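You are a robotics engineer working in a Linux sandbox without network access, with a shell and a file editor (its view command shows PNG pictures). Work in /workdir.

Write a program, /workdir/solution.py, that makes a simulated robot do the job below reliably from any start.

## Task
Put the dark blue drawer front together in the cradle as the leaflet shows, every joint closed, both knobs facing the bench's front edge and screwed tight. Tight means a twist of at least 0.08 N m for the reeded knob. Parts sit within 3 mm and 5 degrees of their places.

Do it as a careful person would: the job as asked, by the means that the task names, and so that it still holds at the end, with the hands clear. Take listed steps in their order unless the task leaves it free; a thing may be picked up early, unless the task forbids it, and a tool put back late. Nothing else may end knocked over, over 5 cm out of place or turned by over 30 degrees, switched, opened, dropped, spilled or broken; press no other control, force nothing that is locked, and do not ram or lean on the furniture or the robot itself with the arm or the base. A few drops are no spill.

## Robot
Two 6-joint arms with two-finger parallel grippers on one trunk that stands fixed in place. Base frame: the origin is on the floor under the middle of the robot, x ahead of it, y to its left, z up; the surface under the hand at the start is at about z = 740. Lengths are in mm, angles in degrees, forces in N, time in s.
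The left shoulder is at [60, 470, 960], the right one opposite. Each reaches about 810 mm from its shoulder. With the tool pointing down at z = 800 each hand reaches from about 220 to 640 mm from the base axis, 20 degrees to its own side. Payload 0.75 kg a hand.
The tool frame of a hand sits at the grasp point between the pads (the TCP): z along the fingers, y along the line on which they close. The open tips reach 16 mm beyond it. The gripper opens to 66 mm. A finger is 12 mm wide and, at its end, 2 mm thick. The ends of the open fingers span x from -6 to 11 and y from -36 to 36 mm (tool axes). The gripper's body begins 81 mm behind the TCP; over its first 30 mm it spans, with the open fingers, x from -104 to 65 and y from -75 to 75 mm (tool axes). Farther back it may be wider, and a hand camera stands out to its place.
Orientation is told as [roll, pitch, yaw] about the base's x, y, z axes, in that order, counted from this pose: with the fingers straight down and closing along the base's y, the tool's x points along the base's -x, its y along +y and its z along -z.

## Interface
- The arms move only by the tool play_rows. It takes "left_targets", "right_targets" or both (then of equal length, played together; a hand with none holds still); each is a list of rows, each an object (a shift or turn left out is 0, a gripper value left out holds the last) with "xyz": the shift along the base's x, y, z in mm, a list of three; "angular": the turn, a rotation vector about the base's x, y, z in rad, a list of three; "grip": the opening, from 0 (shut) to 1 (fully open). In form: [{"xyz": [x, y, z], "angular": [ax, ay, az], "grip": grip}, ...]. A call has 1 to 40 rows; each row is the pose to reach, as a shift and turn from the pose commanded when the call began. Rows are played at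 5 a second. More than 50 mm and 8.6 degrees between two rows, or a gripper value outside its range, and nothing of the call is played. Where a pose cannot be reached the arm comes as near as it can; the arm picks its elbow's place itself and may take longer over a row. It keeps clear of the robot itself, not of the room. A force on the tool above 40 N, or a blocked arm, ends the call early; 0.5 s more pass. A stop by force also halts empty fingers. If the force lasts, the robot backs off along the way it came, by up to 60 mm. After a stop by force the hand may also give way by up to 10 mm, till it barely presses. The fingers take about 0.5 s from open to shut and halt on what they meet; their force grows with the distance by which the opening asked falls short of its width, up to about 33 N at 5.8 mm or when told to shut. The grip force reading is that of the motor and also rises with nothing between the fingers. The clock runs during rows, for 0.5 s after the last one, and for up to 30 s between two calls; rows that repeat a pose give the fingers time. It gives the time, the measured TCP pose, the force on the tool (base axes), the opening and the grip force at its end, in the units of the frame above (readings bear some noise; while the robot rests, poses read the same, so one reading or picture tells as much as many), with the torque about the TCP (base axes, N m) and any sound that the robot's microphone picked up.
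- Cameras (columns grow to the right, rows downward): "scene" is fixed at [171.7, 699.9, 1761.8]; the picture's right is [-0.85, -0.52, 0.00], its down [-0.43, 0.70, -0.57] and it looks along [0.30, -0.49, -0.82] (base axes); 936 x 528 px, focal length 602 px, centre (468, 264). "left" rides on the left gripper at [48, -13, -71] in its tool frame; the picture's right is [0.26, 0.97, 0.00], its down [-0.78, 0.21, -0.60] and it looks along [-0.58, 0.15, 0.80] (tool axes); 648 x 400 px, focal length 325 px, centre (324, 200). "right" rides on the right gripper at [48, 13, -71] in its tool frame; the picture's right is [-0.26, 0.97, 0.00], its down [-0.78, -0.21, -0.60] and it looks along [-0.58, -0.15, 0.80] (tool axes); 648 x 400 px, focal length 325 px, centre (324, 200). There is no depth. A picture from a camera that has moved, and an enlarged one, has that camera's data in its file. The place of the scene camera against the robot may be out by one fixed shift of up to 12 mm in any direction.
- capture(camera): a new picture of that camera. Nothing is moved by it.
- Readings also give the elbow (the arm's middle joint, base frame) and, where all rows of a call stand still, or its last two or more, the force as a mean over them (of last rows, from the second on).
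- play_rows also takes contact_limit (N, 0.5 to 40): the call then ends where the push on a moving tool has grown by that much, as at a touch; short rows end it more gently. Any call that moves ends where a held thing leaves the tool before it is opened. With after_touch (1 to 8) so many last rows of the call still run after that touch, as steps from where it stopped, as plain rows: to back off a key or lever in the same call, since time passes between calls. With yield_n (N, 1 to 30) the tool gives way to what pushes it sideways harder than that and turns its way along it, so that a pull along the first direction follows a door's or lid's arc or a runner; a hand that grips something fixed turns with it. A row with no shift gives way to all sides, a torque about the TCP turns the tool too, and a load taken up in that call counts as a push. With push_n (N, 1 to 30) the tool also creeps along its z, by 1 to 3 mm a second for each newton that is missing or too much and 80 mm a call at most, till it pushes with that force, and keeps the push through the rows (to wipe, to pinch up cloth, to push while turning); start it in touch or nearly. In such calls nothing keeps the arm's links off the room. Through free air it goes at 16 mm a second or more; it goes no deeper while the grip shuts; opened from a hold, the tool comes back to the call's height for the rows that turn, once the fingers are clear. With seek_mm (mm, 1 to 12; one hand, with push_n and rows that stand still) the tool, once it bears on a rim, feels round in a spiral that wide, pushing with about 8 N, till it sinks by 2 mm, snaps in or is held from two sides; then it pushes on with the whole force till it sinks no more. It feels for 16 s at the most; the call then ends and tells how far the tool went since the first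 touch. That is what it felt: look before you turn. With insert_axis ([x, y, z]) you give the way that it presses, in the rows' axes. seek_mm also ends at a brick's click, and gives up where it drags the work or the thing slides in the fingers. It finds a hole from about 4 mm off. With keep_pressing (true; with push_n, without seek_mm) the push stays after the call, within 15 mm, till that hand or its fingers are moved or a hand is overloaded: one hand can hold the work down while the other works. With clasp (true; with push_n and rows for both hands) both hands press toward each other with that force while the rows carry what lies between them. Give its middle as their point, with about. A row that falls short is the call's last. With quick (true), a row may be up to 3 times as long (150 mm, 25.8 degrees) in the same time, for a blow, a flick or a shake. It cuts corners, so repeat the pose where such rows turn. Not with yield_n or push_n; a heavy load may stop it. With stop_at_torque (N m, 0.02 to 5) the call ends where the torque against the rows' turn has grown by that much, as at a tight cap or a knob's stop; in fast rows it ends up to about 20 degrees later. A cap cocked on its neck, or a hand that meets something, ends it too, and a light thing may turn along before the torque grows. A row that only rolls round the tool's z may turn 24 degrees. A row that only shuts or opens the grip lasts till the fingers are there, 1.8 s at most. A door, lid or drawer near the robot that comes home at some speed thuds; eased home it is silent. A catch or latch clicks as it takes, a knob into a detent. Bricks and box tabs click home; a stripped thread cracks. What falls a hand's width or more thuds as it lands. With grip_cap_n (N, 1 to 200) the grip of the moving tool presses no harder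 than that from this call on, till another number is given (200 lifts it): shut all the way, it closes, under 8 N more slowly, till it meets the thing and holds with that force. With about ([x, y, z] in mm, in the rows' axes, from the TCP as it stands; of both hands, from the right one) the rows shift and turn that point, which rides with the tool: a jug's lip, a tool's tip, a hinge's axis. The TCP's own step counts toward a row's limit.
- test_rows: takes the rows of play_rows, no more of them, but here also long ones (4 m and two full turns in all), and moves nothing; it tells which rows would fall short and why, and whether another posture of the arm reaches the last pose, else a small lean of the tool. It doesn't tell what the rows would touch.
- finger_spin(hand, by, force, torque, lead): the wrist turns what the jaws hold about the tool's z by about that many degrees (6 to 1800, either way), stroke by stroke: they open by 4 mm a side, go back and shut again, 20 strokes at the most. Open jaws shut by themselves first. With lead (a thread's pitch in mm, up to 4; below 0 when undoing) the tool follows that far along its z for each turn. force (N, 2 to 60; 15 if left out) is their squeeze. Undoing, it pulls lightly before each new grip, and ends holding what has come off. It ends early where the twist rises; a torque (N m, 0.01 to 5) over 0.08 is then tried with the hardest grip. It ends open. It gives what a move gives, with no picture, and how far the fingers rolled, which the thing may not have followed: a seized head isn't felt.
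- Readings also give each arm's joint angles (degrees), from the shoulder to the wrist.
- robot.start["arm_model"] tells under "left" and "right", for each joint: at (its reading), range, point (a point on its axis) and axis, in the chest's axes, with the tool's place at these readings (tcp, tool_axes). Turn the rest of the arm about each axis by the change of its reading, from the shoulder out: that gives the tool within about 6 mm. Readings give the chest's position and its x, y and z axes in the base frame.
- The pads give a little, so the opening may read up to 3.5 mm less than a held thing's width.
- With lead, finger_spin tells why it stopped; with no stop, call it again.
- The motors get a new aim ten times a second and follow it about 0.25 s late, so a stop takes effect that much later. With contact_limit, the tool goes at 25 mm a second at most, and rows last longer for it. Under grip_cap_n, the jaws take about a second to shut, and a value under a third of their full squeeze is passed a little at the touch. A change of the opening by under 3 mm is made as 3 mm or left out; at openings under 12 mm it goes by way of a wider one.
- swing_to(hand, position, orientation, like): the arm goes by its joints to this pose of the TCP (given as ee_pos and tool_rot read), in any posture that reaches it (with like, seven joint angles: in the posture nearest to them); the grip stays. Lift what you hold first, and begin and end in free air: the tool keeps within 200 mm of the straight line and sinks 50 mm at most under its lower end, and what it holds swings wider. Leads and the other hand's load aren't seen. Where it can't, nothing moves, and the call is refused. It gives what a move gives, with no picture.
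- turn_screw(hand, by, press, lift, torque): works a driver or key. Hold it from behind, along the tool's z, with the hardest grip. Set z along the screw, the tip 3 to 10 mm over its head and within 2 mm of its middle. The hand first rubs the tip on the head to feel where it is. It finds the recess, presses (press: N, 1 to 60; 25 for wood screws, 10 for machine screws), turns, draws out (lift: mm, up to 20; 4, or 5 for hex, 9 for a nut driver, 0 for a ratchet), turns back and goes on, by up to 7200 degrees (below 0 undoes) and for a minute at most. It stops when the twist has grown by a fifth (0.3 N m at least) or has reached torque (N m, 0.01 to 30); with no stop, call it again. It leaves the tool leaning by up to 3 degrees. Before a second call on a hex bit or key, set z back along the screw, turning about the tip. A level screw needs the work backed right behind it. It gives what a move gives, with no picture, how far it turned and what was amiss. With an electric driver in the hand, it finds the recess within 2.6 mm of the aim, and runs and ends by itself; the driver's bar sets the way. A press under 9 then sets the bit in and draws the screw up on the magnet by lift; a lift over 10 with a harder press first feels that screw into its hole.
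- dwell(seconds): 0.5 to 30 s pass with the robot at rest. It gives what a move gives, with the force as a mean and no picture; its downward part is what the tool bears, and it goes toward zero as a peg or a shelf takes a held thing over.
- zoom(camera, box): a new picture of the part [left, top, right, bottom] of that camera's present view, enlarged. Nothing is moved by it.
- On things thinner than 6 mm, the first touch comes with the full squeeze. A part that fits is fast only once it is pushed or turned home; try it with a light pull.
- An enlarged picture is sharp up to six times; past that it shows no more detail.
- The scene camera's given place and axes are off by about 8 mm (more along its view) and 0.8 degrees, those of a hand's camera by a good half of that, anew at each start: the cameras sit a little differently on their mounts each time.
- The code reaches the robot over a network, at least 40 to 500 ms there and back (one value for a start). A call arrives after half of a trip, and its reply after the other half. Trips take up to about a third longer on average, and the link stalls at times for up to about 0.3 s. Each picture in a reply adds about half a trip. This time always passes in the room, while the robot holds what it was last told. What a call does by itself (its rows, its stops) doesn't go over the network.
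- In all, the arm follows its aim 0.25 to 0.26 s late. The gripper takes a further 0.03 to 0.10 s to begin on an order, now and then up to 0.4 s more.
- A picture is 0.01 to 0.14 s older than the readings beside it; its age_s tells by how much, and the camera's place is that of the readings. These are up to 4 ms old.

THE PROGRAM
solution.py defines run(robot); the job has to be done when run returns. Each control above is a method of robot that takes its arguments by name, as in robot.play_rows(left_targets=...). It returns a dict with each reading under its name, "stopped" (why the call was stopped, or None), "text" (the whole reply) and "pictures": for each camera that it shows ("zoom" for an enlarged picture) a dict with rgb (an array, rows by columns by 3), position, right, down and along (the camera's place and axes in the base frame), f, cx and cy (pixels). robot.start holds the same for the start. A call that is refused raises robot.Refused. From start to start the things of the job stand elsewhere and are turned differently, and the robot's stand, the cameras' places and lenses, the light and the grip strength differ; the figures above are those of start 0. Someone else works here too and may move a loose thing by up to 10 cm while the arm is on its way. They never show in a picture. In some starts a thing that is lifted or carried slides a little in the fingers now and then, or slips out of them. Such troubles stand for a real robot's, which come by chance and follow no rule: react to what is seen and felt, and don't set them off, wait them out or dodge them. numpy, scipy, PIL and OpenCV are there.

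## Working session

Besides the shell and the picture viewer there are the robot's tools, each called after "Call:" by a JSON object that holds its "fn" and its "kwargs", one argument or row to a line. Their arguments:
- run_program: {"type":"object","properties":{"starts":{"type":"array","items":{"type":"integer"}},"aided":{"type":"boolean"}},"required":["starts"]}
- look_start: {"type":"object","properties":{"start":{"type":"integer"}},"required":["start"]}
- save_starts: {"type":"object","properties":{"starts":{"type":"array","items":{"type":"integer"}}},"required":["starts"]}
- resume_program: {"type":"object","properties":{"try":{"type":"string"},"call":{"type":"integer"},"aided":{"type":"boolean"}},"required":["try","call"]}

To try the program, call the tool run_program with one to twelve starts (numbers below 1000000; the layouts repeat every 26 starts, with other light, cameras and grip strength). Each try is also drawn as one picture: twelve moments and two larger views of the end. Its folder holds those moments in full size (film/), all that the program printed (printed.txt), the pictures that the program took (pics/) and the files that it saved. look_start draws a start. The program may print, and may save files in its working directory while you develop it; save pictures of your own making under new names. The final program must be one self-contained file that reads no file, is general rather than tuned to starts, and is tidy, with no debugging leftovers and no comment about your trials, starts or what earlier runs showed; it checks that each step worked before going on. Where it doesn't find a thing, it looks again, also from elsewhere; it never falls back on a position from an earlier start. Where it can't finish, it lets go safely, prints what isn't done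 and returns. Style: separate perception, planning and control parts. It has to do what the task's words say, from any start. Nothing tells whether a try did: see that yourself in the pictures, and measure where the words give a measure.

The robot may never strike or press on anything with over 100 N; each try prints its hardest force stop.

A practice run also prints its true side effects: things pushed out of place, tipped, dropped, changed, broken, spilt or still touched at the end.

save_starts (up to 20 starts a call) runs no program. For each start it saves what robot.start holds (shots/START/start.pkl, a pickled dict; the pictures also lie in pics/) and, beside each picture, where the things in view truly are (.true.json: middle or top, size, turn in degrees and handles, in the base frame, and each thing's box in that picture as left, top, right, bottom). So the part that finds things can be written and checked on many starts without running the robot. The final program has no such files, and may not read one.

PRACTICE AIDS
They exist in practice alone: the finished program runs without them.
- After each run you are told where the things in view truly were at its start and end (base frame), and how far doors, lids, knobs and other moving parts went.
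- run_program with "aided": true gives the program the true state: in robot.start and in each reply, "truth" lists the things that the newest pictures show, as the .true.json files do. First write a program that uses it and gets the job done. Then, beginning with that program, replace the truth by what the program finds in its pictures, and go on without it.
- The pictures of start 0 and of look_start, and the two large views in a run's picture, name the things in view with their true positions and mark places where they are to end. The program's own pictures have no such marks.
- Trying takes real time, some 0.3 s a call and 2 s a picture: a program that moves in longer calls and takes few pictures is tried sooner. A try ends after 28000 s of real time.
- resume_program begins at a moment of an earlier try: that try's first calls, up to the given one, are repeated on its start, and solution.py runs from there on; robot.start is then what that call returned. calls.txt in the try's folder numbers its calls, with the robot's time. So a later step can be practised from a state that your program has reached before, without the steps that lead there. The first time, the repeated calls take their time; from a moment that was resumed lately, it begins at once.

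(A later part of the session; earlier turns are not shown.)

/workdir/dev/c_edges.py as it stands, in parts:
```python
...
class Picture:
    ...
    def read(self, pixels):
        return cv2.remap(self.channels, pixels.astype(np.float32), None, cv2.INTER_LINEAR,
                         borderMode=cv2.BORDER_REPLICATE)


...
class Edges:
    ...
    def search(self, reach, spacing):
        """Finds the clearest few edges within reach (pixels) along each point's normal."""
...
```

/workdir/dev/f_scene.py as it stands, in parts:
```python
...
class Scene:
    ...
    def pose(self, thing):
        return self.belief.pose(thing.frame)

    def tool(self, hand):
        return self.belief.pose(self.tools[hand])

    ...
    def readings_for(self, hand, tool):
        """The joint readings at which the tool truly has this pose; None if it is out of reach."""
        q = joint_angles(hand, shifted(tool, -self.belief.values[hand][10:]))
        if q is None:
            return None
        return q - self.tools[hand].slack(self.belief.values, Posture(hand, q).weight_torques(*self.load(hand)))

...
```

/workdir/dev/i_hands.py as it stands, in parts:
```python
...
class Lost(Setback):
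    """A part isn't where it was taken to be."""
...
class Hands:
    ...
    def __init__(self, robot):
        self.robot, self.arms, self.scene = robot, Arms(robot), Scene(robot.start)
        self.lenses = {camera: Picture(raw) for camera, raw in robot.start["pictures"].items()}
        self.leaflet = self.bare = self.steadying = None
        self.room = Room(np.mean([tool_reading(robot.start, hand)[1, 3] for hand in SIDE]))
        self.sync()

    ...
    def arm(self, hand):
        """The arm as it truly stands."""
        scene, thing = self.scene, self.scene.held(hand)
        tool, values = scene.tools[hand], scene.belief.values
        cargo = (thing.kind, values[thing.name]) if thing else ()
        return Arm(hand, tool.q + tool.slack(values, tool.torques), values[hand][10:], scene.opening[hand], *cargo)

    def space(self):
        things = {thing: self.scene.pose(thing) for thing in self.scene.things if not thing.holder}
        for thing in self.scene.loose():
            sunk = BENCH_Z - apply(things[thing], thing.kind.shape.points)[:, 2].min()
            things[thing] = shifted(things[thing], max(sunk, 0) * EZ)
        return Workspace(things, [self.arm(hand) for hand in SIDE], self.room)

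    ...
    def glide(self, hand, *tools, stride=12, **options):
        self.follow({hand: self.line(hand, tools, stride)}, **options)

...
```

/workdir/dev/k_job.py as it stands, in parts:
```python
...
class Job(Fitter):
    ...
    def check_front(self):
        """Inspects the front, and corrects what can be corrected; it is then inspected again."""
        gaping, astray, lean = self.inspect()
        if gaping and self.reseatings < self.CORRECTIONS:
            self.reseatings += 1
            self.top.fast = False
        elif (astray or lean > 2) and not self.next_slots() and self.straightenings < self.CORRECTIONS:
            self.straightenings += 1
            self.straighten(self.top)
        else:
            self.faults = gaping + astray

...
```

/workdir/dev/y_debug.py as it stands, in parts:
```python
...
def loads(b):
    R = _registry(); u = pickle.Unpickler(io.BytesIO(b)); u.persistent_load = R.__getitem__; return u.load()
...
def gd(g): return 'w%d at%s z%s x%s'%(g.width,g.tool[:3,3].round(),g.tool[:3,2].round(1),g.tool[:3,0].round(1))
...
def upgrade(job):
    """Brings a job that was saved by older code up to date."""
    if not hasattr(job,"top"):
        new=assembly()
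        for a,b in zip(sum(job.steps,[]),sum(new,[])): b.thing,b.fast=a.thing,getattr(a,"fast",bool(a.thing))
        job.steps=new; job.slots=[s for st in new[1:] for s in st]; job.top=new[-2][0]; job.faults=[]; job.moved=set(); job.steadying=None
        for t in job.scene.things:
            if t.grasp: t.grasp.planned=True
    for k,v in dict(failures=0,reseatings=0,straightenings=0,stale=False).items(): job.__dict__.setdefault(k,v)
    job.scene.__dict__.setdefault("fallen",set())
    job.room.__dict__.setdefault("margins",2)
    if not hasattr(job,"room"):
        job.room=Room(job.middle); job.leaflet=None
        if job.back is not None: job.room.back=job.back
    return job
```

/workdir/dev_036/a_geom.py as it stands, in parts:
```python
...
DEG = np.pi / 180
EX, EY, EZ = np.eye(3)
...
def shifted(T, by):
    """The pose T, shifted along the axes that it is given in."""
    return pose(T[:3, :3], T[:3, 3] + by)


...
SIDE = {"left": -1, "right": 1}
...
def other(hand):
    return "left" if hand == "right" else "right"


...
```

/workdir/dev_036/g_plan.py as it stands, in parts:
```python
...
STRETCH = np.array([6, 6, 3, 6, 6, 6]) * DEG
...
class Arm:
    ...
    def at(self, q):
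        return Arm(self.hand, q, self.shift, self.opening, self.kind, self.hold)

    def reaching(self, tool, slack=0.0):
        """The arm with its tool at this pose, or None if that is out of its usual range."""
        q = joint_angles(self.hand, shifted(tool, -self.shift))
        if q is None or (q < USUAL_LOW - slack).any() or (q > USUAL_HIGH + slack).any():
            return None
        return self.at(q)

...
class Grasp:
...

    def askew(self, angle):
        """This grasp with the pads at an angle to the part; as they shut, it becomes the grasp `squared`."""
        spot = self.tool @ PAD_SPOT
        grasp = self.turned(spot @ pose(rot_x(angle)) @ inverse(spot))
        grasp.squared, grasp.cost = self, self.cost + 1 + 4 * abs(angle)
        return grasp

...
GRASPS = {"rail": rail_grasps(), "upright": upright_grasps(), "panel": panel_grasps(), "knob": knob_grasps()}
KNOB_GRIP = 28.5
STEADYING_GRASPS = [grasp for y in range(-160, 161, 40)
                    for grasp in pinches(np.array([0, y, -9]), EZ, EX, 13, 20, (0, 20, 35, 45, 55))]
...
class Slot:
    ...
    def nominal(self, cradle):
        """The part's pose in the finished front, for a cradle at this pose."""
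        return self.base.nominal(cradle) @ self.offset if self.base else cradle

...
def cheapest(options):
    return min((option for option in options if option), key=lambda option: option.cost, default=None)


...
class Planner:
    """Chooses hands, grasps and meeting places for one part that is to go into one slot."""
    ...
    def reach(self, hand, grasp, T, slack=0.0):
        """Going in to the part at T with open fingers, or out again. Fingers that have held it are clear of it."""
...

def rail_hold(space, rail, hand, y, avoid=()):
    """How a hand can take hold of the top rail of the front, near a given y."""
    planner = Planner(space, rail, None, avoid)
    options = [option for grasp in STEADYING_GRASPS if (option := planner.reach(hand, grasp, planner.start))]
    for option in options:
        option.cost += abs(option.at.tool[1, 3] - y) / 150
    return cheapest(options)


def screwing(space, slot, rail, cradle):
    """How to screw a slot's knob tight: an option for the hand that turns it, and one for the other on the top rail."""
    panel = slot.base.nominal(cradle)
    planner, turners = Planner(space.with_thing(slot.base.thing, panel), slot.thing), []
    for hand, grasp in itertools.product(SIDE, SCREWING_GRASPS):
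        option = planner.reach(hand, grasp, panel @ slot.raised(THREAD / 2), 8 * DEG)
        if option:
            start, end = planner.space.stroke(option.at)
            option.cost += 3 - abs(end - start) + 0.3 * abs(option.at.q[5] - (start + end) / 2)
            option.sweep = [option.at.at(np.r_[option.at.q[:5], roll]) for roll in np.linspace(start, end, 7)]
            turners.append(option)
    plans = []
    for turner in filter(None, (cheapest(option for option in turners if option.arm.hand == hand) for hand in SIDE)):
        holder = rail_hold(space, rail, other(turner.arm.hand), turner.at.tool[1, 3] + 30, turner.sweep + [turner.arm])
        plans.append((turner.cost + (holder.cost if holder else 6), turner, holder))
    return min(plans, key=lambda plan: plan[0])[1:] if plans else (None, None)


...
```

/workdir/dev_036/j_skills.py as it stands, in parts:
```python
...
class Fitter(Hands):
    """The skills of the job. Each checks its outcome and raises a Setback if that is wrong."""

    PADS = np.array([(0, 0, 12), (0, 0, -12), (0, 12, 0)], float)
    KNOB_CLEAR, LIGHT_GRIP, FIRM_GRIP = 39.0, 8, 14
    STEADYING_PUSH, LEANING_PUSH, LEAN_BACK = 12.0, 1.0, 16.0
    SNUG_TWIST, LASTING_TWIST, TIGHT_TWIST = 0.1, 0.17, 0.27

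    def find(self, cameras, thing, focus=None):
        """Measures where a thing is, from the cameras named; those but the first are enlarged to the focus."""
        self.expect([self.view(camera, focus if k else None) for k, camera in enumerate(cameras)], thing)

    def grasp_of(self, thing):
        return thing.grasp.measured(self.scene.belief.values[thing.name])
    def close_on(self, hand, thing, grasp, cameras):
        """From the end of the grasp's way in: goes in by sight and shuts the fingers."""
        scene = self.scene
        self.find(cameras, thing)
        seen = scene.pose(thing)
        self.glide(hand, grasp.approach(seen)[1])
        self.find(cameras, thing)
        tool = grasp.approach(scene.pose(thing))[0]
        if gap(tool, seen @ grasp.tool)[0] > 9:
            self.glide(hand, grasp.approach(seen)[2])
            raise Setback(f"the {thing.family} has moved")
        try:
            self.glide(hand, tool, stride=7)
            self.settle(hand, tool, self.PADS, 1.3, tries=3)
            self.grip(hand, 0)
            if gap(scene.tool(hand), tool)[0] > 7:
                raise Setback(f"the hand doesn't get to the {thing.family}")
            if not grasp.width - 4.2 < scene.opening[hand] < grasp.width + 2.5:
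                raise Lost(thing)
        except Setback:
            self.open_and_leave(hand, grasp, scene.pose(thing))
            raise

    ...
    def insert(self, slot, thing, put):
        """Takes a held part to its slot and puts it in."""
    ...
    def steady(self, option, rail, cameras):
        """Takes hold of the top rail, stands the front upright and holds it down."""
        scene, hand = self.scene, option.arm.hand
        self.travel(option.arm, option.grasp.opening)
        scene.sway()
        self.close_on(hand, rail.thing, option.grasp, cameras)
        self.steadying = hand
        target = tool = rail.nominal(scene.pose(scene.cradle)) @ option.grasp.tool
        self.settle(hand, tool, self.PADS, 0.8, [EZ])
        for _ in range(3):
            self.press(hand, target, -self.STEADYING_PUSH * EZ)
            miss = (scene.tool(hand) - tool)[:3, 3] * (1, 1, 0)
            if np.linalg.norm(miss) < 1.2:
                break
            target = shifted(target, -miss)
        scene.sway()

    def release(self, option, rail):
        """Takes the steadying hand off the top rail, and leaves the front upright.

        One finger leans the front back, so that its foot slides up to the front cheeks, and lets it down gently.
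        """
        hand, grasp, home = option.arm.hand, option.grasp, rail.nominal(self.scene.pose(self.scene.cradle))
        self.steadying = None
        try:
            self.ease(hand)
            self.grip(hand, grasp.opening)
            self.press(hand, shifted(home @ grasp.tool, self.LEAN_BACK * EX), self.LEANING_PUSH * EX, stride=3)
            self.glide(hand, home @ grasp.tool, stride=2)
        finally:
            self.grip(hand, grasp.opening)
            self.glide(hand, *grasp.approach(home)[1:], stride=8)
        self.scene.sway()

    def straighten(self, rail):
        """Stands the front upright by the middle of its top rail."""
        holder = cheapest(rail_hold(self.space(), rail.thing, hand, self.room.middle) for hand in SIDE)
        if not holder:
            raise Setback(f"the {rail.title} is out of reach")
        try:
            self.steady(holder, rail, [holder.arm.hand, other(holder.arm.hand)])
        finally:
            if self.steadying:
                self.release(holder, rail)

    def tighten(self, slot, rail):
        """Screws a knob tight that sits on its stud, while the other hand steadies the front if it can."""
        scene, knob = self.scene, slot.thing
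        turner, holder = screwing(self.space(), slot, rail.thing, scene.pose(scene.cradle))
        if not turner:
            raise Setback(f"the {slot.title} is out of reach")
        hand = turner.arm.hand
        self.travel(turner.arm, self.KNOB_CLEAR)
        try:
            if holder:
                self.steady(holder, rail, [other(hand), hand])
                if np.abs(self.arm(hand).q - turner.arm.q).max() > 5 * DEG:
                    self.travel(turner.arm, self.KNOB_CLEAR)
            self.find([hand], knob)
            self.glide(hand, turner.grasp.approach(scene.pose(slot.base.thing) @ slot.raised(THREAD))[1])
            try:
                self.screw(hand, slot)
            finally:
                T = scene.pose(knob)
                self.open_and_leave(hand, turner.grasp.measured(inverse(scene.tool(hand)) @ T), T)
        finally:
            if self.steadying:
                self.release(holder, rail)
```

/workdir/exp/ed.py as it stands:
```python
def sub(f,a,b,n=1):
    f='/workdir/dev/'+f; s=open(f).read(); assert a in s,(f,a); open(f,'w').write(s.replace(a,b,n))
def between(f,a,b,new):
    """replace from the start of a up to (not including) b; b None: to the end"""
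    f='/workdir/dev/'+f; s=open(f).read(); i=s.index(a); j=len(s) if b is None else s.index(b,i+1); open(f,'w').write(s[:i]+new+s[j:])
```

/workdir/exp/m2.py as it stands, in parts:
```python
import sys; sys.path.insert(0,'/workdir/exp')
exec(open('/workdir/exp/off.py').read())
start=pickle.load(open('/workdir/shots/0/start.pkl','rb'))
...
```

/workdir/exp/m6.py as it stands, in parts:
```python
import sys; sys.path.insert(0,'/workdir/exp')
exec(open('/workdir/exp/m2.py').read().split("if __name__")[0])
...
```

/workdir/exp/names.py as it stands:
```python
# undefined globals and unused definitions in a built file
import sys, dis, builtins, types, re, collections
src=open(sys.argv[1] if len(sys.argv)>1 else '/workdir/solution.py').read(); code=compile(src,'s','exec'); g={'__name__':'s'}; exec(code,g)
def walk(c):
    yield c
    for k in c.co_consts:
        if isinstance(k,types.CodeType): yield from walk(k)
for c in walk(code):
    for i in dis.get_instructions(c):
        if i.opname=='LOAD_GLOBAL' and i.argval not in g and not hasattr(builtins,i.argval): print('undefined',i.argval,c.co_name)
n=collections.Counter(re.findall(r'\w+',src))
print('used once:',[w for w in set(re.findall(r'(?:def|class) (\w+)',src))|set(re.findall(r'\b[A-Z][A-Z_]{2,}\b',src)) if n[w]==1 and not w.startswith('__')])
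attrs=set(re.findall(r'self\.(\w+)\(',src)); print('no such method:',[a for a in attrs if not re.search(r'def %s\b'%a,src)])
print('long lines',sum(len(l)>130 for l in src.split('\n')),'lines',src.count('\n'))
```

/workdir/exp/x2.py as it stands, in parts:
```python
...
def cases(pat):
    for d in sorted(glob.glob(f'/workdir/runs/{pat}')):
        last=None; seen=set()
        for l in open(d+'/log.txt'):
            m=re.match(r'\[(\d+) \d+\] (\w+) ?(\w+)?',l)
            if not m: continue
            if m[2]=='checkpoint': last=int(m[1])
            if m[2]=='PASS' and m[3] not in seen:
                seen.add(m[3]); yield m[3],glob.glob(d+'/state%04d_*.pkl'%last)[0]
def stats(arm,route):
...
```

```bash
cd /workdir && for s in 240 244 249; do echo "== $s"; grep -E "SETBACK|LAY|INSPECT|TIGHT|END|!|STEADY|RESEAT" runs/037_start$s/log.txt | cut -c1-220; done; grep -B14 -A4 "can't reach" runs/037_start240/log.txt | cut -c1-200;  grep -B14 -A4 "can't reach" runs/037_start244/log.txt | cut -c1-200
```

```text
== 240
[26 43] LAY panel 19 [553.6 549.5 744. ] cost 1.3
[324 422] SETBACK Setback("the right arm can't reach") ['fill', 'deliver', 'insert', 'fit', 'enter', 'line_up', 'settle', 'gl', 'glide', 'line']
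[325 424] LAY panel 54 [ 353.1 -345.5  744. ] cost 1.5
[475 602] TIGHTEN left knob
[477 610] STEADY right w20 at[  0. 125. -10.] z[ 0.  -0.6  0.8] x[ 0.  -0.8 -0.6] cost 2.1
[560 732] TIGHT False
[576 749] TIGHT False
[592 766] TIGHT False
[608 782] TIGHT True
[621 808] INSPECT [] [] 0.6 [-0.4 -0.6  0.4] [-0.  -0.9 -0.2] [ 0.8 -1.3  0.2] [ 0.8 -0.3  0.6] [ 0.1 -0.2 -0.8] [ 0.2 -1.1 -1. ] [ 0.6 -1.1 -0.5] [-0.6 -1.8 -1.5]
[655 863] TIGHTEN right knob
[659 888] STEADY right w20 at[  0. 125. -10.] z[ 0.  -0.6  0.8] x[ 0.  -0.8 -0.6] cost 1.0
[723 998] TIGHT False
[742 1017] TIGHT False
[752 1028] TIGHT True
[764 1054] INSPECT [] [] 1.1 [-0.4 -0.3  0.5] [ 0.3 -0.7 -0.4] [ 0.5 -0.5  0.6] [ 0.5 -0.6  0.7] [ 0.3  0.7 -1. ] [-0.1 -0.2 -1.5] [ 1.1 -0.6 -0.6] [-0.4 -0.6 -1.9] [-0.7 -0.9 -1.6]
[767 1064] END The drawer front is done.
== 244
[24 41] LAY panel 34 [ 468.9 -560.6  744. ] cost 0.9
[329 455]   ! play_rows stopped in row 6 (left hand): the held thing left the tool; the commanded pose is now the measured one | stopped in row 6 (left hand): the held thing left the tool; the commanded pose is now the m
[329 455] SETBACK Lost("the rail isn't where it should be") ['fill', 'pick', 'glide', 'follow']
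[450 641] TIGHTEN right knob
[451 645] STEADY left w20 at[  0. -45. -12.] z[0.  0.3 0.9] x[ 0.   0.9 -0.3] cost 1.1
[536 786] TIGHT True
[549 810] INSPECT [] ['top rail'] 0.8 [-0.8  0.4  0.9] [-0.7  0.7  0.5] [-1.1  0.9  1.4] [-0.6  0.9  0.9] [-0.7  0.7 -0.8] [-0.9 -0.9  0.3] [-0.8  4.   0.9] [-0.9  1.6 -0.3]
[585 864] TIGHTEN left knob
[587 872] STEADY right w20 at[  0.   5. -12.] z[ 0.  -0.3  0.9] x[ 0.  -0.9 -0.3] cost 1.1
[664 1000] TIGHT False
[682 1020] TIGHT False
[698 1038] TIGHT True
[704 1047] SETBACK Setback("the right arm can't reach") ['tighten', 'release', 'press', 'line']
[709 1058] INSPECT [] [] 1.9 [ 0.2 -0.5  0.5] [-0.6 -0.4  0.9] [-0.3  0.4  0.2] [-1.4 -0.2  0.2] [-0.9 -0.4 -1.2] [-0.6 -3.2 -0.6] [-1.9 -0.6  0.4] [-0.4 -1.6 -1.9] [-0.9 -1.9 -1.2]
[712 1071] END The drawer front is done.
== 249
[164 255] LAY panel 18 [371.3 636.6 744. ] cost 1.2
[177 296] SETBACK Lost("the upright isn't where it should be") ['fill', 'pick', 'close_on', 'find', 'expect']
[437 719] TIGHTEN left knob
[439 726] STEADY right w20 at[  0. 125. -12.] z[ 0.  -0.3  0.9] x[ 0.  -0.9 -0.3] cost 1.8
[536 903] TIGHT True
[548 932] INSPECT [] [] 0.6 [-0.4 -0.3 -0. ] [-0.  -0.7  0.8] [-0.8 -1.8  0.4] [-0.2 -0.   0.8] [ 0.   0.5 -0.4] [-0.5 -2.  -0.4] [-0.6 -1.3  0.7] [-0.6 -0.4 -1.3]
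[587 1005] TIGHTEN right knob
[588 1008] STEADY left w20 at[  0.  35. -12.] z[0.  0.3 0.9] x[ 0.   0.9 -0.3] cost 0.3
[678 1176] TIGHT True
[690 1203] INSPECT [] [] 0.3 [-0.5  0.4  0.8] [-0.1  0.2  1. ] [-0.1  0.9  1.1] [-0.4 -0.   1.4] [-0.2  1.5  0.1] [-0.4 -0.6  0.5] [-0.3  0.7  1. ] [-0.7  0.4 -0.7] [-1.4  0.3 -0.3]
[694 1220] END The drawer front is done.
[308 411]     settle [ 0.6  1.1 13.1] [ 4.4 -0.9  5.7] [ 3.7 -1.9  4.1] [ 0.6 -1.8  1.2] [ 0.3 -0.9  0.9] F [ -6. -17.   0.]
[308 411]     lift 113.2..113.5 aside 1.2 [  0.3  -1.  113.3] rot [-0.1  0.1 -0.2] lean 0.1 F [ -6. -17.   0.]
[310 411]     look panel 54 d0.6/11.3 114/138 13/99 80/87   
[310 411]     lift 102.8..128.0 aside 11.5 [  0.   -1.3 114.3] rot [11.2  0.2 -0.6] lean 0.1 F [ -6. -17.   0.]
[315 416]     settle [ 0.  -2.4  1.5] [ 0.9 -1.   0.7] [ 0.8 -0.8  0.8] [ 1.1 -0.2  0.8] [ 1.2 -1.9 -4.6] [ 0.1 -0.7 -2.5] F [ 0. -2. -6.]
[315 416]     lift 109.6..110.3 aside 1.0 [  0.1  -0.7 109.9] rot [-0.3  0.  -0. ] lean 0.1 F [ 0. -2. -6.]
[317 416]     look panel 54 d0.5/14.6 105/129 10/86 70/71   
[317 416]     lift 96.6..129.0 aside 15.6 [ -0.7  -1.2 111. ] rot [14.4 -1.1  0.2] lean 0.2 F [ 0. -2. -6.]
[321 420]     settle [-0.9 -3.  -1.9] [-1.1  2.6  1.3] [-0.3  1.1 -1.9] [-0.1 -0.3 -4.3] [-0.   0.1 -0.2] F [ 9. 22. -2.]
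[321 420]     lift 112.3..112.3 aside 0.4 [  0.    0.2 112.3] rot [ 0.  -0.   0.3] lean 0.2 F [ 9. 22. -2.]
[323 420]     look panel 54 d0.6/21.0 120/129 5/83 76/77   
[323 420]     lift 92.7..139.5 aside 25.7 [ -0.8   0.1 112.1] rot [21.1 -0.1  0.6] lean 0.3 F [ 9. 22. -2.]
[323 420]     lift 92.7..139.5 aside 25.7 [ -0.8   0.1 112.1] rot [21.1 -0.1  0.6] lean 0.3 F [ 9. 22. -2.]
[323 420]     lift 92.7..139.5 aside 25.7 [ -0.8   0.1 112.1] rot [21.1 -0.1  0.6] lean 0.3 F [ 9. 22. -2.]
[324 422] SETBACK Setback("the right arm can't reach") ['fill', 'deliver', 'insert', 'fit', 'enter', 'line_up', 'settle', 'gl', 'glide', 'line']
[325 424] checkpoint
[325 424] LAY panel 54 [ 353.1 -345.5  744. ] cost 1.5
[328 438]     look panel 54 d0.3/0.3 0/0 46/47   
[330 440]     look panel 54 d0.0/0.2 0/0 51/53   
[686 1026]   twist [(0, 104)] 14 0.05 29.1 [428.1, 50.6, 838.3]
[687 1027]   twist [(0, 82)] 14 0.16 29.1 [428.3, 50.9, 838.8]
[689 1028]     look knob 26 d0.9/0.7 16/19 62/73 62/72   
[690 1029]     lift -0.6..-0.2 aside 1.1 [ 0.4 -1.1 -0.2] rot [-0.  -0.6  0.6] lean 0.2 F 
[690 1029]   knob lift -0.4 at [ 0.5 -0.6 -0.9] true [] F other [-0.7, 5.6, 16.0]
[691 1030]   twist [(39.0, 168)] 200 0.02 39.0 [425.8, 50.7, 838.5]
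[692 1032]   twist [(0, 167)] 200 0.19 28.3 [425.3, 49.9, 839.0]
[693 1033]   twist [(0, 166)] 200 0.17 28.3 [425.2, 50.0, 839.0]
[694 1034]   twist [(0, 165)] 200 0.18 28.3 [425.3, 50.0, 839.0]
[695 1035]   twist [(0, 163)] 200 0.15 28.3 [425.3, 50.0, 839.0]
[696 1036]   twist [(0, 162)] 200 0.17 28.3 [425.3, 50.0, 838.9]
[697 1037]   twist [(0, 161)] 200 0.17 28.3 [425.3, 50.0, 839.0]
[698 1038]   twist [(0, 160)] 200 0.34 28.3 [425.2, 49.9, 839.0]
[698 1038] TIGHT True
[704 1047] SETBACK Setback("the right arm can't reach") ['tighten', 'release', 'press', 'line']
[704 1047] checkpoint
[709 1058]     look rail 63 d2.0/0.6 269/292 59/64 59/64   
[709 1058]     lift 0.0..1.0 aside 1.1 [ 0.2 -0.5  0.5] rot [ 0.1 -0.9  0.1] lean -0.0 F 
[709 1058]     lift -1.0..1.0 aside 0.8 [ 0.1 -0.6 -0. ] rot [-0.3 -0.2  0. ] lean -1.0 F 
```

```bash
cd /workdir && python3 - <<'EOF'
import sys; sys.path.insert(0,'/workdir/exp')
from ed import *
sub('g_plan.py','KNOB_GRIP = 28.5\n','KNOB_GRIP, LEAN_BACK = 28.5, 16.0\n')
sub('g_plan.py','''    """How a hand can take hold of the top rail of the front, near a given y."""''','''    """How a hand can take hold of the top rail of the front, near a given y, and with reach left to lean it back."""''')
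sub('g_plan.py','''        option.cost += abs(option.at.tool[1, 3] - y) / 150
''','''        leaning = option.at.reaching(shifted(option.at.tool, (LEAN_BACK + 4) * EX), 8 * DEG)
        option.cost += abs(option.at.tool[1, 3] - y) / 150 + 2 * (not leaning)
''')
sub('g_plan.py','''    def askew(self, angle):''','''    def discredit(self):
        """Notes that the grasp has missed, so that others are tried first."""
        (self.squared or self).cost += 1

    def askew(self, angle):''')
sub('j_skills.py','''    STEADYING_PUSH, LEANING_PUSH, LEAN_BACK = 12.0, 1.0, 16.0''','''    STEADYING_PUSH, LEANING_PUSH = 12.0, 1.0''')
sub('j_skills.py','self.LEAN_BACK','LEAN_BACK')
sub('j_skills.py','''grasp.width + 2.5:
                raise Lost(thing)''','''grasp.width + 2.5:
                grasp.discredit()
                raise Lost(thing)''')
sub('j_skills.py','''        self.steadying = hand
''','''        self.steadying, self.settled = hand, False
''')
sub('j_skills.py','''            self.glide(hand, home @ grasp.tool, stride=2)
''','''            self.glide(hand, home @ grasp.tool, stride=2)
            self.settled = True
''')
sub('i_hands.py','''        self.leaflet = self.bare = self.steadying = None
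''','''        self.leaflet, self.bare, self.steadying, self.settled = None, None, None, True
''')
sub('k_job.py','''        if gaping and self.reseatings''','''        crooked = astray or lean > 2 or not self.settled
        if gaping and self.reseatings''')
sub('k_job.py','''elif (astray or lean > 2) and not''','''elif crooked and not''')
sub('y_debug.py','straightenings=0,','straightenings=0,settled=True,')
EOF
cat > exp/r5.py <<'EOF'
exec(open('/workdir/exp/off.py').read())
say=lambda *a:None
ROBOT_NOW=None
import re
for d in sorted(glob.glob('/workdir/runs/03[67]_start*')):
    for m in re.finditer(r"\[(\d+) \d+\] TIGHTEN (\w+)",open(d+'/log.txt').read()):
        f=glob.glob(d+'/state%04d_*'%int(m[1]))
        job=loads(open(f[0],'rb').read()); S=job.scene
        slot=next(s for s in job.slots if s.title==m[2]+' knob')
        t,h=screwing(job.space(),slot,job.top.thing,S.pose(S.cradle))
        old=re.search(r"STEADY (.*)",open(d+'/log.txt').read()[m.end():])[1]
        new="%s %s"%(h.arm.hand,gd(h.grasp))
        r=h.at.reaching(shifted(h.at.tool,16*EX),np.pi)
        print(d[-3:],m[2],t.arm.hand,new,"%.1f"%h.cost,"bend %.0f -> %s"%(h.at.q[2]/DEG,r and round(r.q[2]/DEG)),"" if re.sub(r"\s+","",old).startswith(re.sub(r"\s+","",new)) else "WAS "+old,flush=True)
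EOF
python3 exp/r5.py 2>&1 | tail -50
```

```text
208 left left right w20 at[  0. 125. -12.] z[ 0.  -0.3  0.9] x[ 0.  -0.9 -0.3] 1.8 bend 51 -> 44 
208 right right left w20 at[  0.  42. -14.] z[0.  0.3 0.9] x[ 0.  -0.9  0.3] 0.3 bend 56 -> 50 
210 right right left w20 at[  0. -85. -12.] z[0.  0.3 0.9] x[ 0.   0.9 -0.3] 1.1 bend 59 -> 53 
210 left left right w20 at[  0.  38. -14.] z[ 0.  -0.3  0.9] x[0.  0.9 0.3] 1.3 bend 55 -> 49 
212 right right left w20 at[   0. -125.  -12.] z[0.  0.3 0.9] x[ 0.   0.9 -0.3] 1.3 bend 57 -> 51 
212 left left right w20 at[  0. -35. -12.] z[ 0.  -0.3  0.9] x[ 0.  -0.9 -0.3] 0.7 bend 55 -> 49 
215 left left right w20 at[  0. 158. -14.] z[ 0.  -0.3  0.9] x[0.  0.9 0.3] 1.9 bend 56 -> 49 
215 right left right w20 at[  0. 158. -14.] z[ 0.  -0.3  0.9] x[0.  0.9 0.3] 0.9 bend 57 -> 51 
217 left left right w20 at[  0. 125. -10.] z[ 0.  -0.6  0.8] x[ 0.  -0.8 -0.6] 2.1 bend 51 -> 44 
217 right left right w20 at[  0. 125. -10.] z[ 0.  -0.6  0.8] x[ 0.  -0.8 -0.6] 1.0 bend 52 -> 46 
219 left left right w20 at[  0. 125. -12.] z[ 0.  -0.3  0.9] x[ 0.  -0.9 -0.3] 1.7 bend 55 -> 49 
219 right right left w20 at[  0.  42. -14.] z[0.  0.3 0.9] x[ 0.  -0.9  0.3] 0.3 bend 59 -> 53 
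221 right right left w20 at[   0. -158.  -14.] z[0.  0.3 0.9] x[ 0.  -0.9  0.3] 1.6 bend 53 -> 46 
221 left right left w20 at[   0. -158.  -14.] z[0.  0.3 0.9] x[ 0.  -0.9  0.3] 0.5 bend 55 -> 48 
225 left left right w20 at[  0. 158. -14.] z[ 0.  -0.3  0.9] x[0.  0.9 0.3] 1.9 bend 58 -> 52 
225 right left right w20 at[  0. 125. -12.] z[ 0.  -0.3  0.9] x[ 0.  -0.9 -0.3] 0.7 bend 53 -> 46 
226 left left right w20 at[  0. 158. -14.] z[ 0.  -0.3  0.9] x[0.  0.9 0.3] 1.9 bend 58 -> 52 
226 right right left w20 at[  0.  42. -14.] z[0.  0.3 0.9] x[ 0.  -0.9  0.3] 0.3 bend 55 -> 49 
228 right right left w20 at[  0. -45. -12.] z[0.  0.3 0.9] x[ 0.   0.9 -0.3] 1.1 bend 48 -> 41 
228 left left right w20 at[  0.  45. -12.] z[ 0.  -0.3  0.9] x[ 0.  -0.9 -0.3] 1.4 bend 50 -> 42 
229 left left right w20 at[  0.  85. -12.] z[ 0.  -0.3  0.9] x[ 0.  -0.9 -0.3] 1.6 bend 50 -> 43 
229 right right left w20 at[  0.   2. -14.] z[0.  0.3 0.9] x[ 0.  -0.9  0.3] 0.6 bend 55 -> 49 
231 right right left w20 at[  0. -45. -12.] z[0.  0.3 0.9] x[ 0.   0.9 -0.3] 1.0 bend 50 -> 43 
231 left left right w20 at[  0.  45. -12.] z[ 0.  -0.3  0.9] x[ 0.  -0.9 -0.3] 1.3 bend 56 -> 50 
237 left left right w20 at[  0. 125. -12.] z[ 0.  -0.3  0.9] x[ 0.  -0.9 -0.3] 1.8 bend 50 -> 43 
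237 right right left w20 at[  0.  35. -12.] z[0.  0.3 0.9] x[ 0.   0.9 -0.3] 0.3 bend 55 -> 48 
239 left left right w20 at[  0. 125. -12.] z[ 0.  -0.3  0.9] x[ 0.  -0.9 -0.3] 1.9 bend 49 -> 41 
239 right right left w20 at[  0.  35. -12.] z[0.  0.3 0.9] x[ 0.   0.9 -0.3] 0.3 bend 56 -> 50 
240 left left right w20 at[  0. 125. -10.] z[ 0.  -0.6  0.8] x[ 0.  -0.8 -0.6] 2.1 bend 51 -> 44 
240 right left right w20 at[  0. 125. -10.] z[ 0.  -0.6  0.8] x[ 0.  -0.8 -0.6] 1.0 bend 52 -> 45 
242 right right left w20 at[   0. -125.  -12.] z[0.  0.3 0.9] x[ 0.   0.9 -0.3] 1.3 bend 60 -> 54 
242 left right left w20 at[   0. -125.  -12.] z[0.  0.3 0.9] x[ 0.   0.9 -0.3] 0.3 bend 61 -> 55 
244 right right left w20 at[  0. -45. -12.] z[0.  0.3 0.9] x[ 0.   0.9 -0.3] 1.1 bend 49 -> 42 
244 left left right w20 at[  0.   5. -12.] z[ 0.  -0.3  0.9] x[ 0.  -0.9 -0.3] 1.1 bend 49 -> 42 
246 right right left w20 at[  0. -85. -12.] z[0.  0.3 0.9] x[ 0.   0.9 -0.3] 1.1 bend 60 -> 54 
246 left left right w20 at[  0.   5. -12.] z[ 0.  -0.3  0.9] x[ 0.  -0.9 -0.3] 1.1 bend 48 -> 41 
248 left left right w20 at[  0. 158. -14.] z[ 0.  -0.3  0.9] x[0.  0.9 0.3] 1.9 bend 56 -> 49 
248 right right left w20 at[  0.  42. -14.] z[0.  0.3 0.9] x[ 0.  -0.9  0.3] 0.3 bend 55 -> 49 
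249 left left right w20 at[  0. 125. -12.] z[ 0.  -0.3  0.9] x[ 0.  -0.9 -0.3] 1.8 bend 50 -> 43 
249 right right left w20 at[  0.  35. -12.] z[0.  0.3 0.9] x[ 0.   0.9 -0.3] 0.3 bend 55 -> 48 
250 left left right w20 at[  0. 125. -12.] z[ 0.  -0.3  0.9] x[ 0.  -0.9 -0.3] 1.7 bend 58 -> 52 
250 right right left w20 at[  0.  35. -12.] z[0.  0.3 0.9] x[ 0.   0.9 -0.3] 0.3 bend 55 -> 49 
253 left left right w20 at[  0. 125. -12.] z[ 0.  -0.3  0.9] x[ 0.  -0.9 -0.3] 1.8 bend 50 -> 43 
253 right right left w20 at[  0.  42. -14.] z[0.  0.3 0.9] x[ 0.  -0.9  0.3] 0.3 bend 56 -> 50 
256 left left right w20 at[  0. 158. -14.] z[ 0.  -0.3  0.9] x[0.  0.9 0.3] 1.9 bend 58 -> 51 
256 right right left w20 at[  0.  42. -14.] z[0.  0.3 0.9] x[ 0.  -0.9  0.3] 0.3 bend 55 -> 49 
```

```bash
cd /workdir && grep -h -E "^Setback" runs/03[1-7]_start*/printed.txt | sort | uniq -c | sort -rn; grep -h SETBACK runs/03[2367]_start*/log.txt | sed 's/^\[[0-9 ]*\] //' | sort | uniq -c | sort -rn | cut -c1-220
```

```text
     20 Setback: the panel isn't where it should be
     14 Setback: the knob isn't where it should be
     14 Setback: not found: rail
     10 Setback: the upright isn't where it should be
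      6 Setback: the rail isn't where it should be
      5 Setback: not found: upright
      4 Setback: there is no room to lay the panel down
      4 Setback: the left stile isn't home
      2 Setback: there is no way for the right arm
      2 Setback: the right arm can't reach
      2 Setback: the arm was stopped: out of reach
      1 Setback: the right stile isn't home
      1 Setback: the panel is turned otherwise than it seemed to be
      1 Setback: the left arm can't reach
      1 Setback: the hand doesn't get to the panel
      1 Setback: the bottom rail won't go in
      1 Setback: the arm was stopped: stopped in row 5 (right hand): the held thing left the tool; the commanded pose is now the measured one
      7 SETBACK Lost("the panel isn't where it should be") ['fill', 'clear_away', 'pick', 'close_on']
      7 SETBACK Lost("the knob isn't where it should be") ['fill', 'pick', 'close_on', 'find', 'expect']
      5 SETBACK Setback('not found: upright') ['take_stock', 'survey']
      3 SETBACK Setback('there is no room to lay the panel down') ['deliver', 'move_aside']
      3 SETBACK Lost("the upright isn't where it should be") ['fill', 'pick', 'close_on', 'find', 'expect']
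      3 SETBACK Lost("the rail isn't where it should be") ['fill', 'pick', 'glide', 'follow']
      3 SETBACK Lost("the panel isn't where it should be") ['fill', 'pick', 'glide', 'follow']
      3 SETBACK Lost("the panel isn't where it should be") ['deliver', 'pass_on', 'find', 'expect']
      2 SETBACK Setback("the left stile isn't home") ['reseat', 'fit', 'check_home']
      2 SETBACK Setback("the left stile isn't home") ['fill', 'deliver', 'insert', 'fit', 'check_home']
      2 SETBACK Lost("the rail isn't where it should be") ['fill', 'deliver', 'insert', 'travel', 'follow']
      2 SETBACK Lost("the panel isn't where it should be") ['fill', 'deliver', 'pass_on', 'close_on']
      1 SETBACK Setback('there is no way for the right arm') ['fill', 'deliver', 'pass_on', 'travel']
      1 SETBACK Setback('there is no room to lay the panel down') []
      1 SETBACK Setback('the arm was stopped: out of reach') ['tighten', 'travel', 'follow']
      1 SETBACK Setback("the right arm can't reach") ['tighten', 'release', 'press', 'line']
      1 SETBACK Setback("the right arm can't reach") ['fill', 'deliver', 'insert', 'fit', 'enter', 'line_up', 'settle', 'gl', 'glide', 'line']
      1 SETBACK Setback("the bottom rail won't go in") ['fill', 'deliver', 'insert', 'fit', 'enter']
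      1 SETBACK Lost("the upright isn't where it should be") ['take_stock', 'identify', 'expect']
      1 SETBACK Lost("the upright isn't where it should be") ['fill', 'pick', 'glide', 'follow']
      1 SETBACK Lost("the upright isn't where it should be") ['fill', 'deliver', 'pass_on', 'travel', 'follow']
      1 SETBACK Lost("the upright isn't where it should be") ['fill', 'deliver', 'insert', 'travel', 'follow']
      1 SETBACK Lost("the panel isn't where it should be") ['deliver', 'pass_on', 'close_on']
      1 SETBACK Lost("the panel isn't where it should be") ['deliver', 'move_aside', 'lay_down', 'find', 'expect']
      1 SETBACK Lost("the knob isn't where it should be") ['fill', 'pick', 'glide', 'follow']
      1 SETBACK Lost("the knob isn't where it should be") ['fill', 'deliver', 'move_aside', 'lay_down', 'travel', 'follow']
```

```bash
cd /workdir && cat > exp/r6.py <<'EOF'
exec(open('/workdir/exp/off.py').read())
say=lambda *a:None
ROBOT_NOW=None
import re
d='/workdir/runs/037_start244'
job=loads(open(glob.glob(d+'/state0585_*')[0],'rb').read()); S=job.scene
slot=next(s for s in job.slots if s.title=='left knob')
t,h=screwing(job.space(),slot,job.top.thing,S.pose(S.cradle))
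print('planned',h.at.q/DEG, h.at.tool[:3,3], h.at.tool[:3,0],h.at.tool[:3,2])
home=job.top.nominal(S.pose(S.cradle))@h.grasp.tool
print('home',home[:3,3],home[:3,0],home[:3,2], S.readings_for('right',home)/DEG)
for f in sorted(glob.glob(d+'/look0[567]*.pkl')):
    n=int(f[-8:-4])
    if 585<n<600 or n>680:
        S2,V,X=loads(open(f,'rb').read()); print(n,S2.tools['right'].q/DEG,S2.tool('right')[:3,3],S2.opening['right'],S2.readings_for('right',shifted(home,16*EX))/DEG)
job=loads(open(glob.glob(d+'/state0704_*')[0],'rb').read()); print(job.arms.q['right']/DEG)
EOF
python3 exp/r6.py; awk -F'[][ ]' '$2>=585 && $2<=600' runs/037_start244/log.txt | cut -c1-200; sed -n 696,706p runs/037_start244/calls.txt
```

```text
planned [ 46.21  43.95  49.19  10.98  69.13 131.69] [449.95 -10.67 931.19] [-0.05  0.94  0.34] [ 0.08  0.34 -0.94]
home [466.09 -12.89 931.05] [-0.02  0.94  0.34] [-0.01  0.34 -0.94] [ 41.79  51.46  34.02  17.01  82.85 133.72]
[585 864] checkpoint
[585 864] TIGHTEN left knob
[587 872] STEADY right w20 at[  0.   5. -12.] z[ 0.  -0.3  0.9] x[ 0.  -0.9 -0.3] cost 1.1
[591 883]     look rail 63 d1.1/0.2 237/261 230/260 120/130 106/107   
[594 885]     look rail 63 d0.5/0.3 232/264 8/232 95/122 131/134   
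[599 891]     settle [-16.7   2.2  -0.9] [-1.5  1.9 -1.8] [-1.1  1.  -1.8] [-0.  -0.3 -0.9] F [-5. -2. -8.]
696 1035.8 s play_rows
697 1036.8 s play_rows
698 1037.9 s play_rows
699 1039.1 s play_rows
700 1041.5 s play_rows
701 1042.5 s play_rows
702 1043.7 s play_rows
703 1044.7 s play_rows
704 1046.8 s play_rows
705 1051.1 s play_rows
706 1057.1 s play_rowsTraceback (most recent call last):
  File "/workdir/exp/r6.py", line 15, in <module>
    S2,V,X=loads(open(f,'rb').read()); print(n,S2.tools['right'].q/DEG,S2.tool('right')[:3,3],S2.opening['right'],S2.readings_for('right',shifted(home,16*EX))/DEG)
                                                                                                                  ~~~~~~~~~~~~~~~~~~~~~~~~~~~~~~~~~~~~~~~~~~~~^~~~
TypeError: unsupported operand type(s) for /: 'NoneType' and 'float'
```

```bash
cd /workdir && python3 - <<'EOF'
import sys; sys.path.insert(0,'/workdir/exp')
from ed import *
between('g_plan.py','def rail_hold(','def screwing(','''def rail_hold(space, rail, cradle, hand, y, avoid=()):
    """How a hand can take hold of the rail in the top slot, near a given y and with reach left to lean it back."""
    planner, leant = Planner(space, rail.thing, None, avoid), shifted(rail.nominal(cradle), (LEAN_BACK + 2) * EX)
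    options = [option for grasp in STEADYING_GRASPS if (option := planner.reach(hand, grasp, planner.start))]
    for option in options:
        reaches = option.at.reaching(leant @ option.grasp.tool, STRETCH)
        option.cost += abs(option.at.tool[1, 3] - y) / 150 + 2 * (not reaches)
    return cheapest(options)


''')
sub('g_plan.py','''        holder = rail_hold(space, rail, other(turner.arm.hand), turner.at.tool[1, 3] + 30, turner.sweep + [turner.arm])
''','''        holder = rail_hold(space, rail, cradle, other(turner.arm.hand), turner.at.tool[1, 3] + 30,
                           turner.sweep + [turner.arm])
''')
sub('j_skills.py','''        holder = cheapest(rail_hold(self.space(), rail.thing, hand, self.room.middle) for hand in SIDE)
''','''        cradle = self.scene.pose(self.scene.cradle)
        holder = cheapest(rail_hold(self.space(), rail, cradle, hand, self.room.middle) for hand in SIDE)
''')
sub('j_skills.py','screwing(self.space(), slot, rail.thing, ','screwing(self.space(), slot, rail, ')
EOF
sed -i 's/slot,job.top.thing,/slot,job.top,/; s/r=h.at.reaching(shifted(h.at.tool,16\*EX),np.pi)/r=h.at.reaching(shifted(job.top.nominal(S.pose(S.cradle))@h.grasp.tool,16*EX),np.pi)/; s/03\[67\]_start/03[2367]_start/' exp/r5.py; python3 exp/r5.py > /tmp/r5.txt 2>&1; wc -l /tmp/r5.txt; grep -E "WAS|None|Error|> [23]" /tmp/r5.txt | cut -c1-200
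```

```text
90 /tmp/r5.txt
158 left left right w20 at[  0.  38. -14.] z[ 0.  -0.3  0.9] x[0.  0.9 0.3] 1.3 bend 63 -> 45 WAS right w20 at[  0.   5. -12.] z[ 0.  -0.3  0.9] x[ 0.  -0.9 -0.3] cost 1.0
212 left left right w20 at[  0. -35. -12.] z[ 0.  -0.3  0.9] x[ 0.  -0.9 -0.3] 0.7 bend 55 -> 37 
219 left left right w20 at[  0. 125. -12.] z[ 0.  -0.3  0.9] x[ 0.  -0.9 -0.3] 1.7 bend 55 -> 37 
239 left left right w20 at[  0. 125. -12.] z[ 0.  -0.3  0.9] x[ 0.  -0.9 -0.3] 1.9 bend 49 -> 39 
244 left left right w20 at[  0.  38. -14.] z[ 0.  -0.3  0.9] x[0.  0.9 0.3] 1.2 bend 60 -> 41 WAS right w20 at[  0.   5. -12.] z[ 0.  -0.3  0.9] x[ 0.  -0.9 -0.3] cost 1.1
246 left left right w20 at[  0.  38. -14.] z[ 0.  -0.3  0.9] x[0.  0.9 0.3] 1.2 bend 59 -> 41 WAS right w20 at[  0.   5. -12.] z[ 0.  -0.3  0.9] x[ 0.  -0.9 -0.3] cost 1.1
253 left left right w20 at[  0. 125. -12.] z[ 0.  -0.3  0.9] x[ 0.  -0.9 -0.3] 1.8 bend 50 -> 39 
```

```bash
cd /workdir && cp -r dev dev_039 && cat b.sh && ./b.sh dev/[a-k]_*.py && python3 exp/names.py; wc -l solution.py; ls dev; df -h . | tail -1
```

```text
#!/bin/bash
cat "$@" > /workdir/solution.py
used once: ['OPENBLAS_NUM_THREADS', 'BORDER_REPLICATE', 'BORDER_CONSTANT']
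no such method: []
long lines 0 lines 3338
3338 solution.py
a_geom.py
b_parts.py
c_edges.py
d_belief.py
e_search.py
f_scene.py
g_plan.py
h_drive.py
i_hands.py
j_skills.py
k_job.py
y_debug.py
z_run.py
/dev/vda        252G   35G   47G  43% /
```

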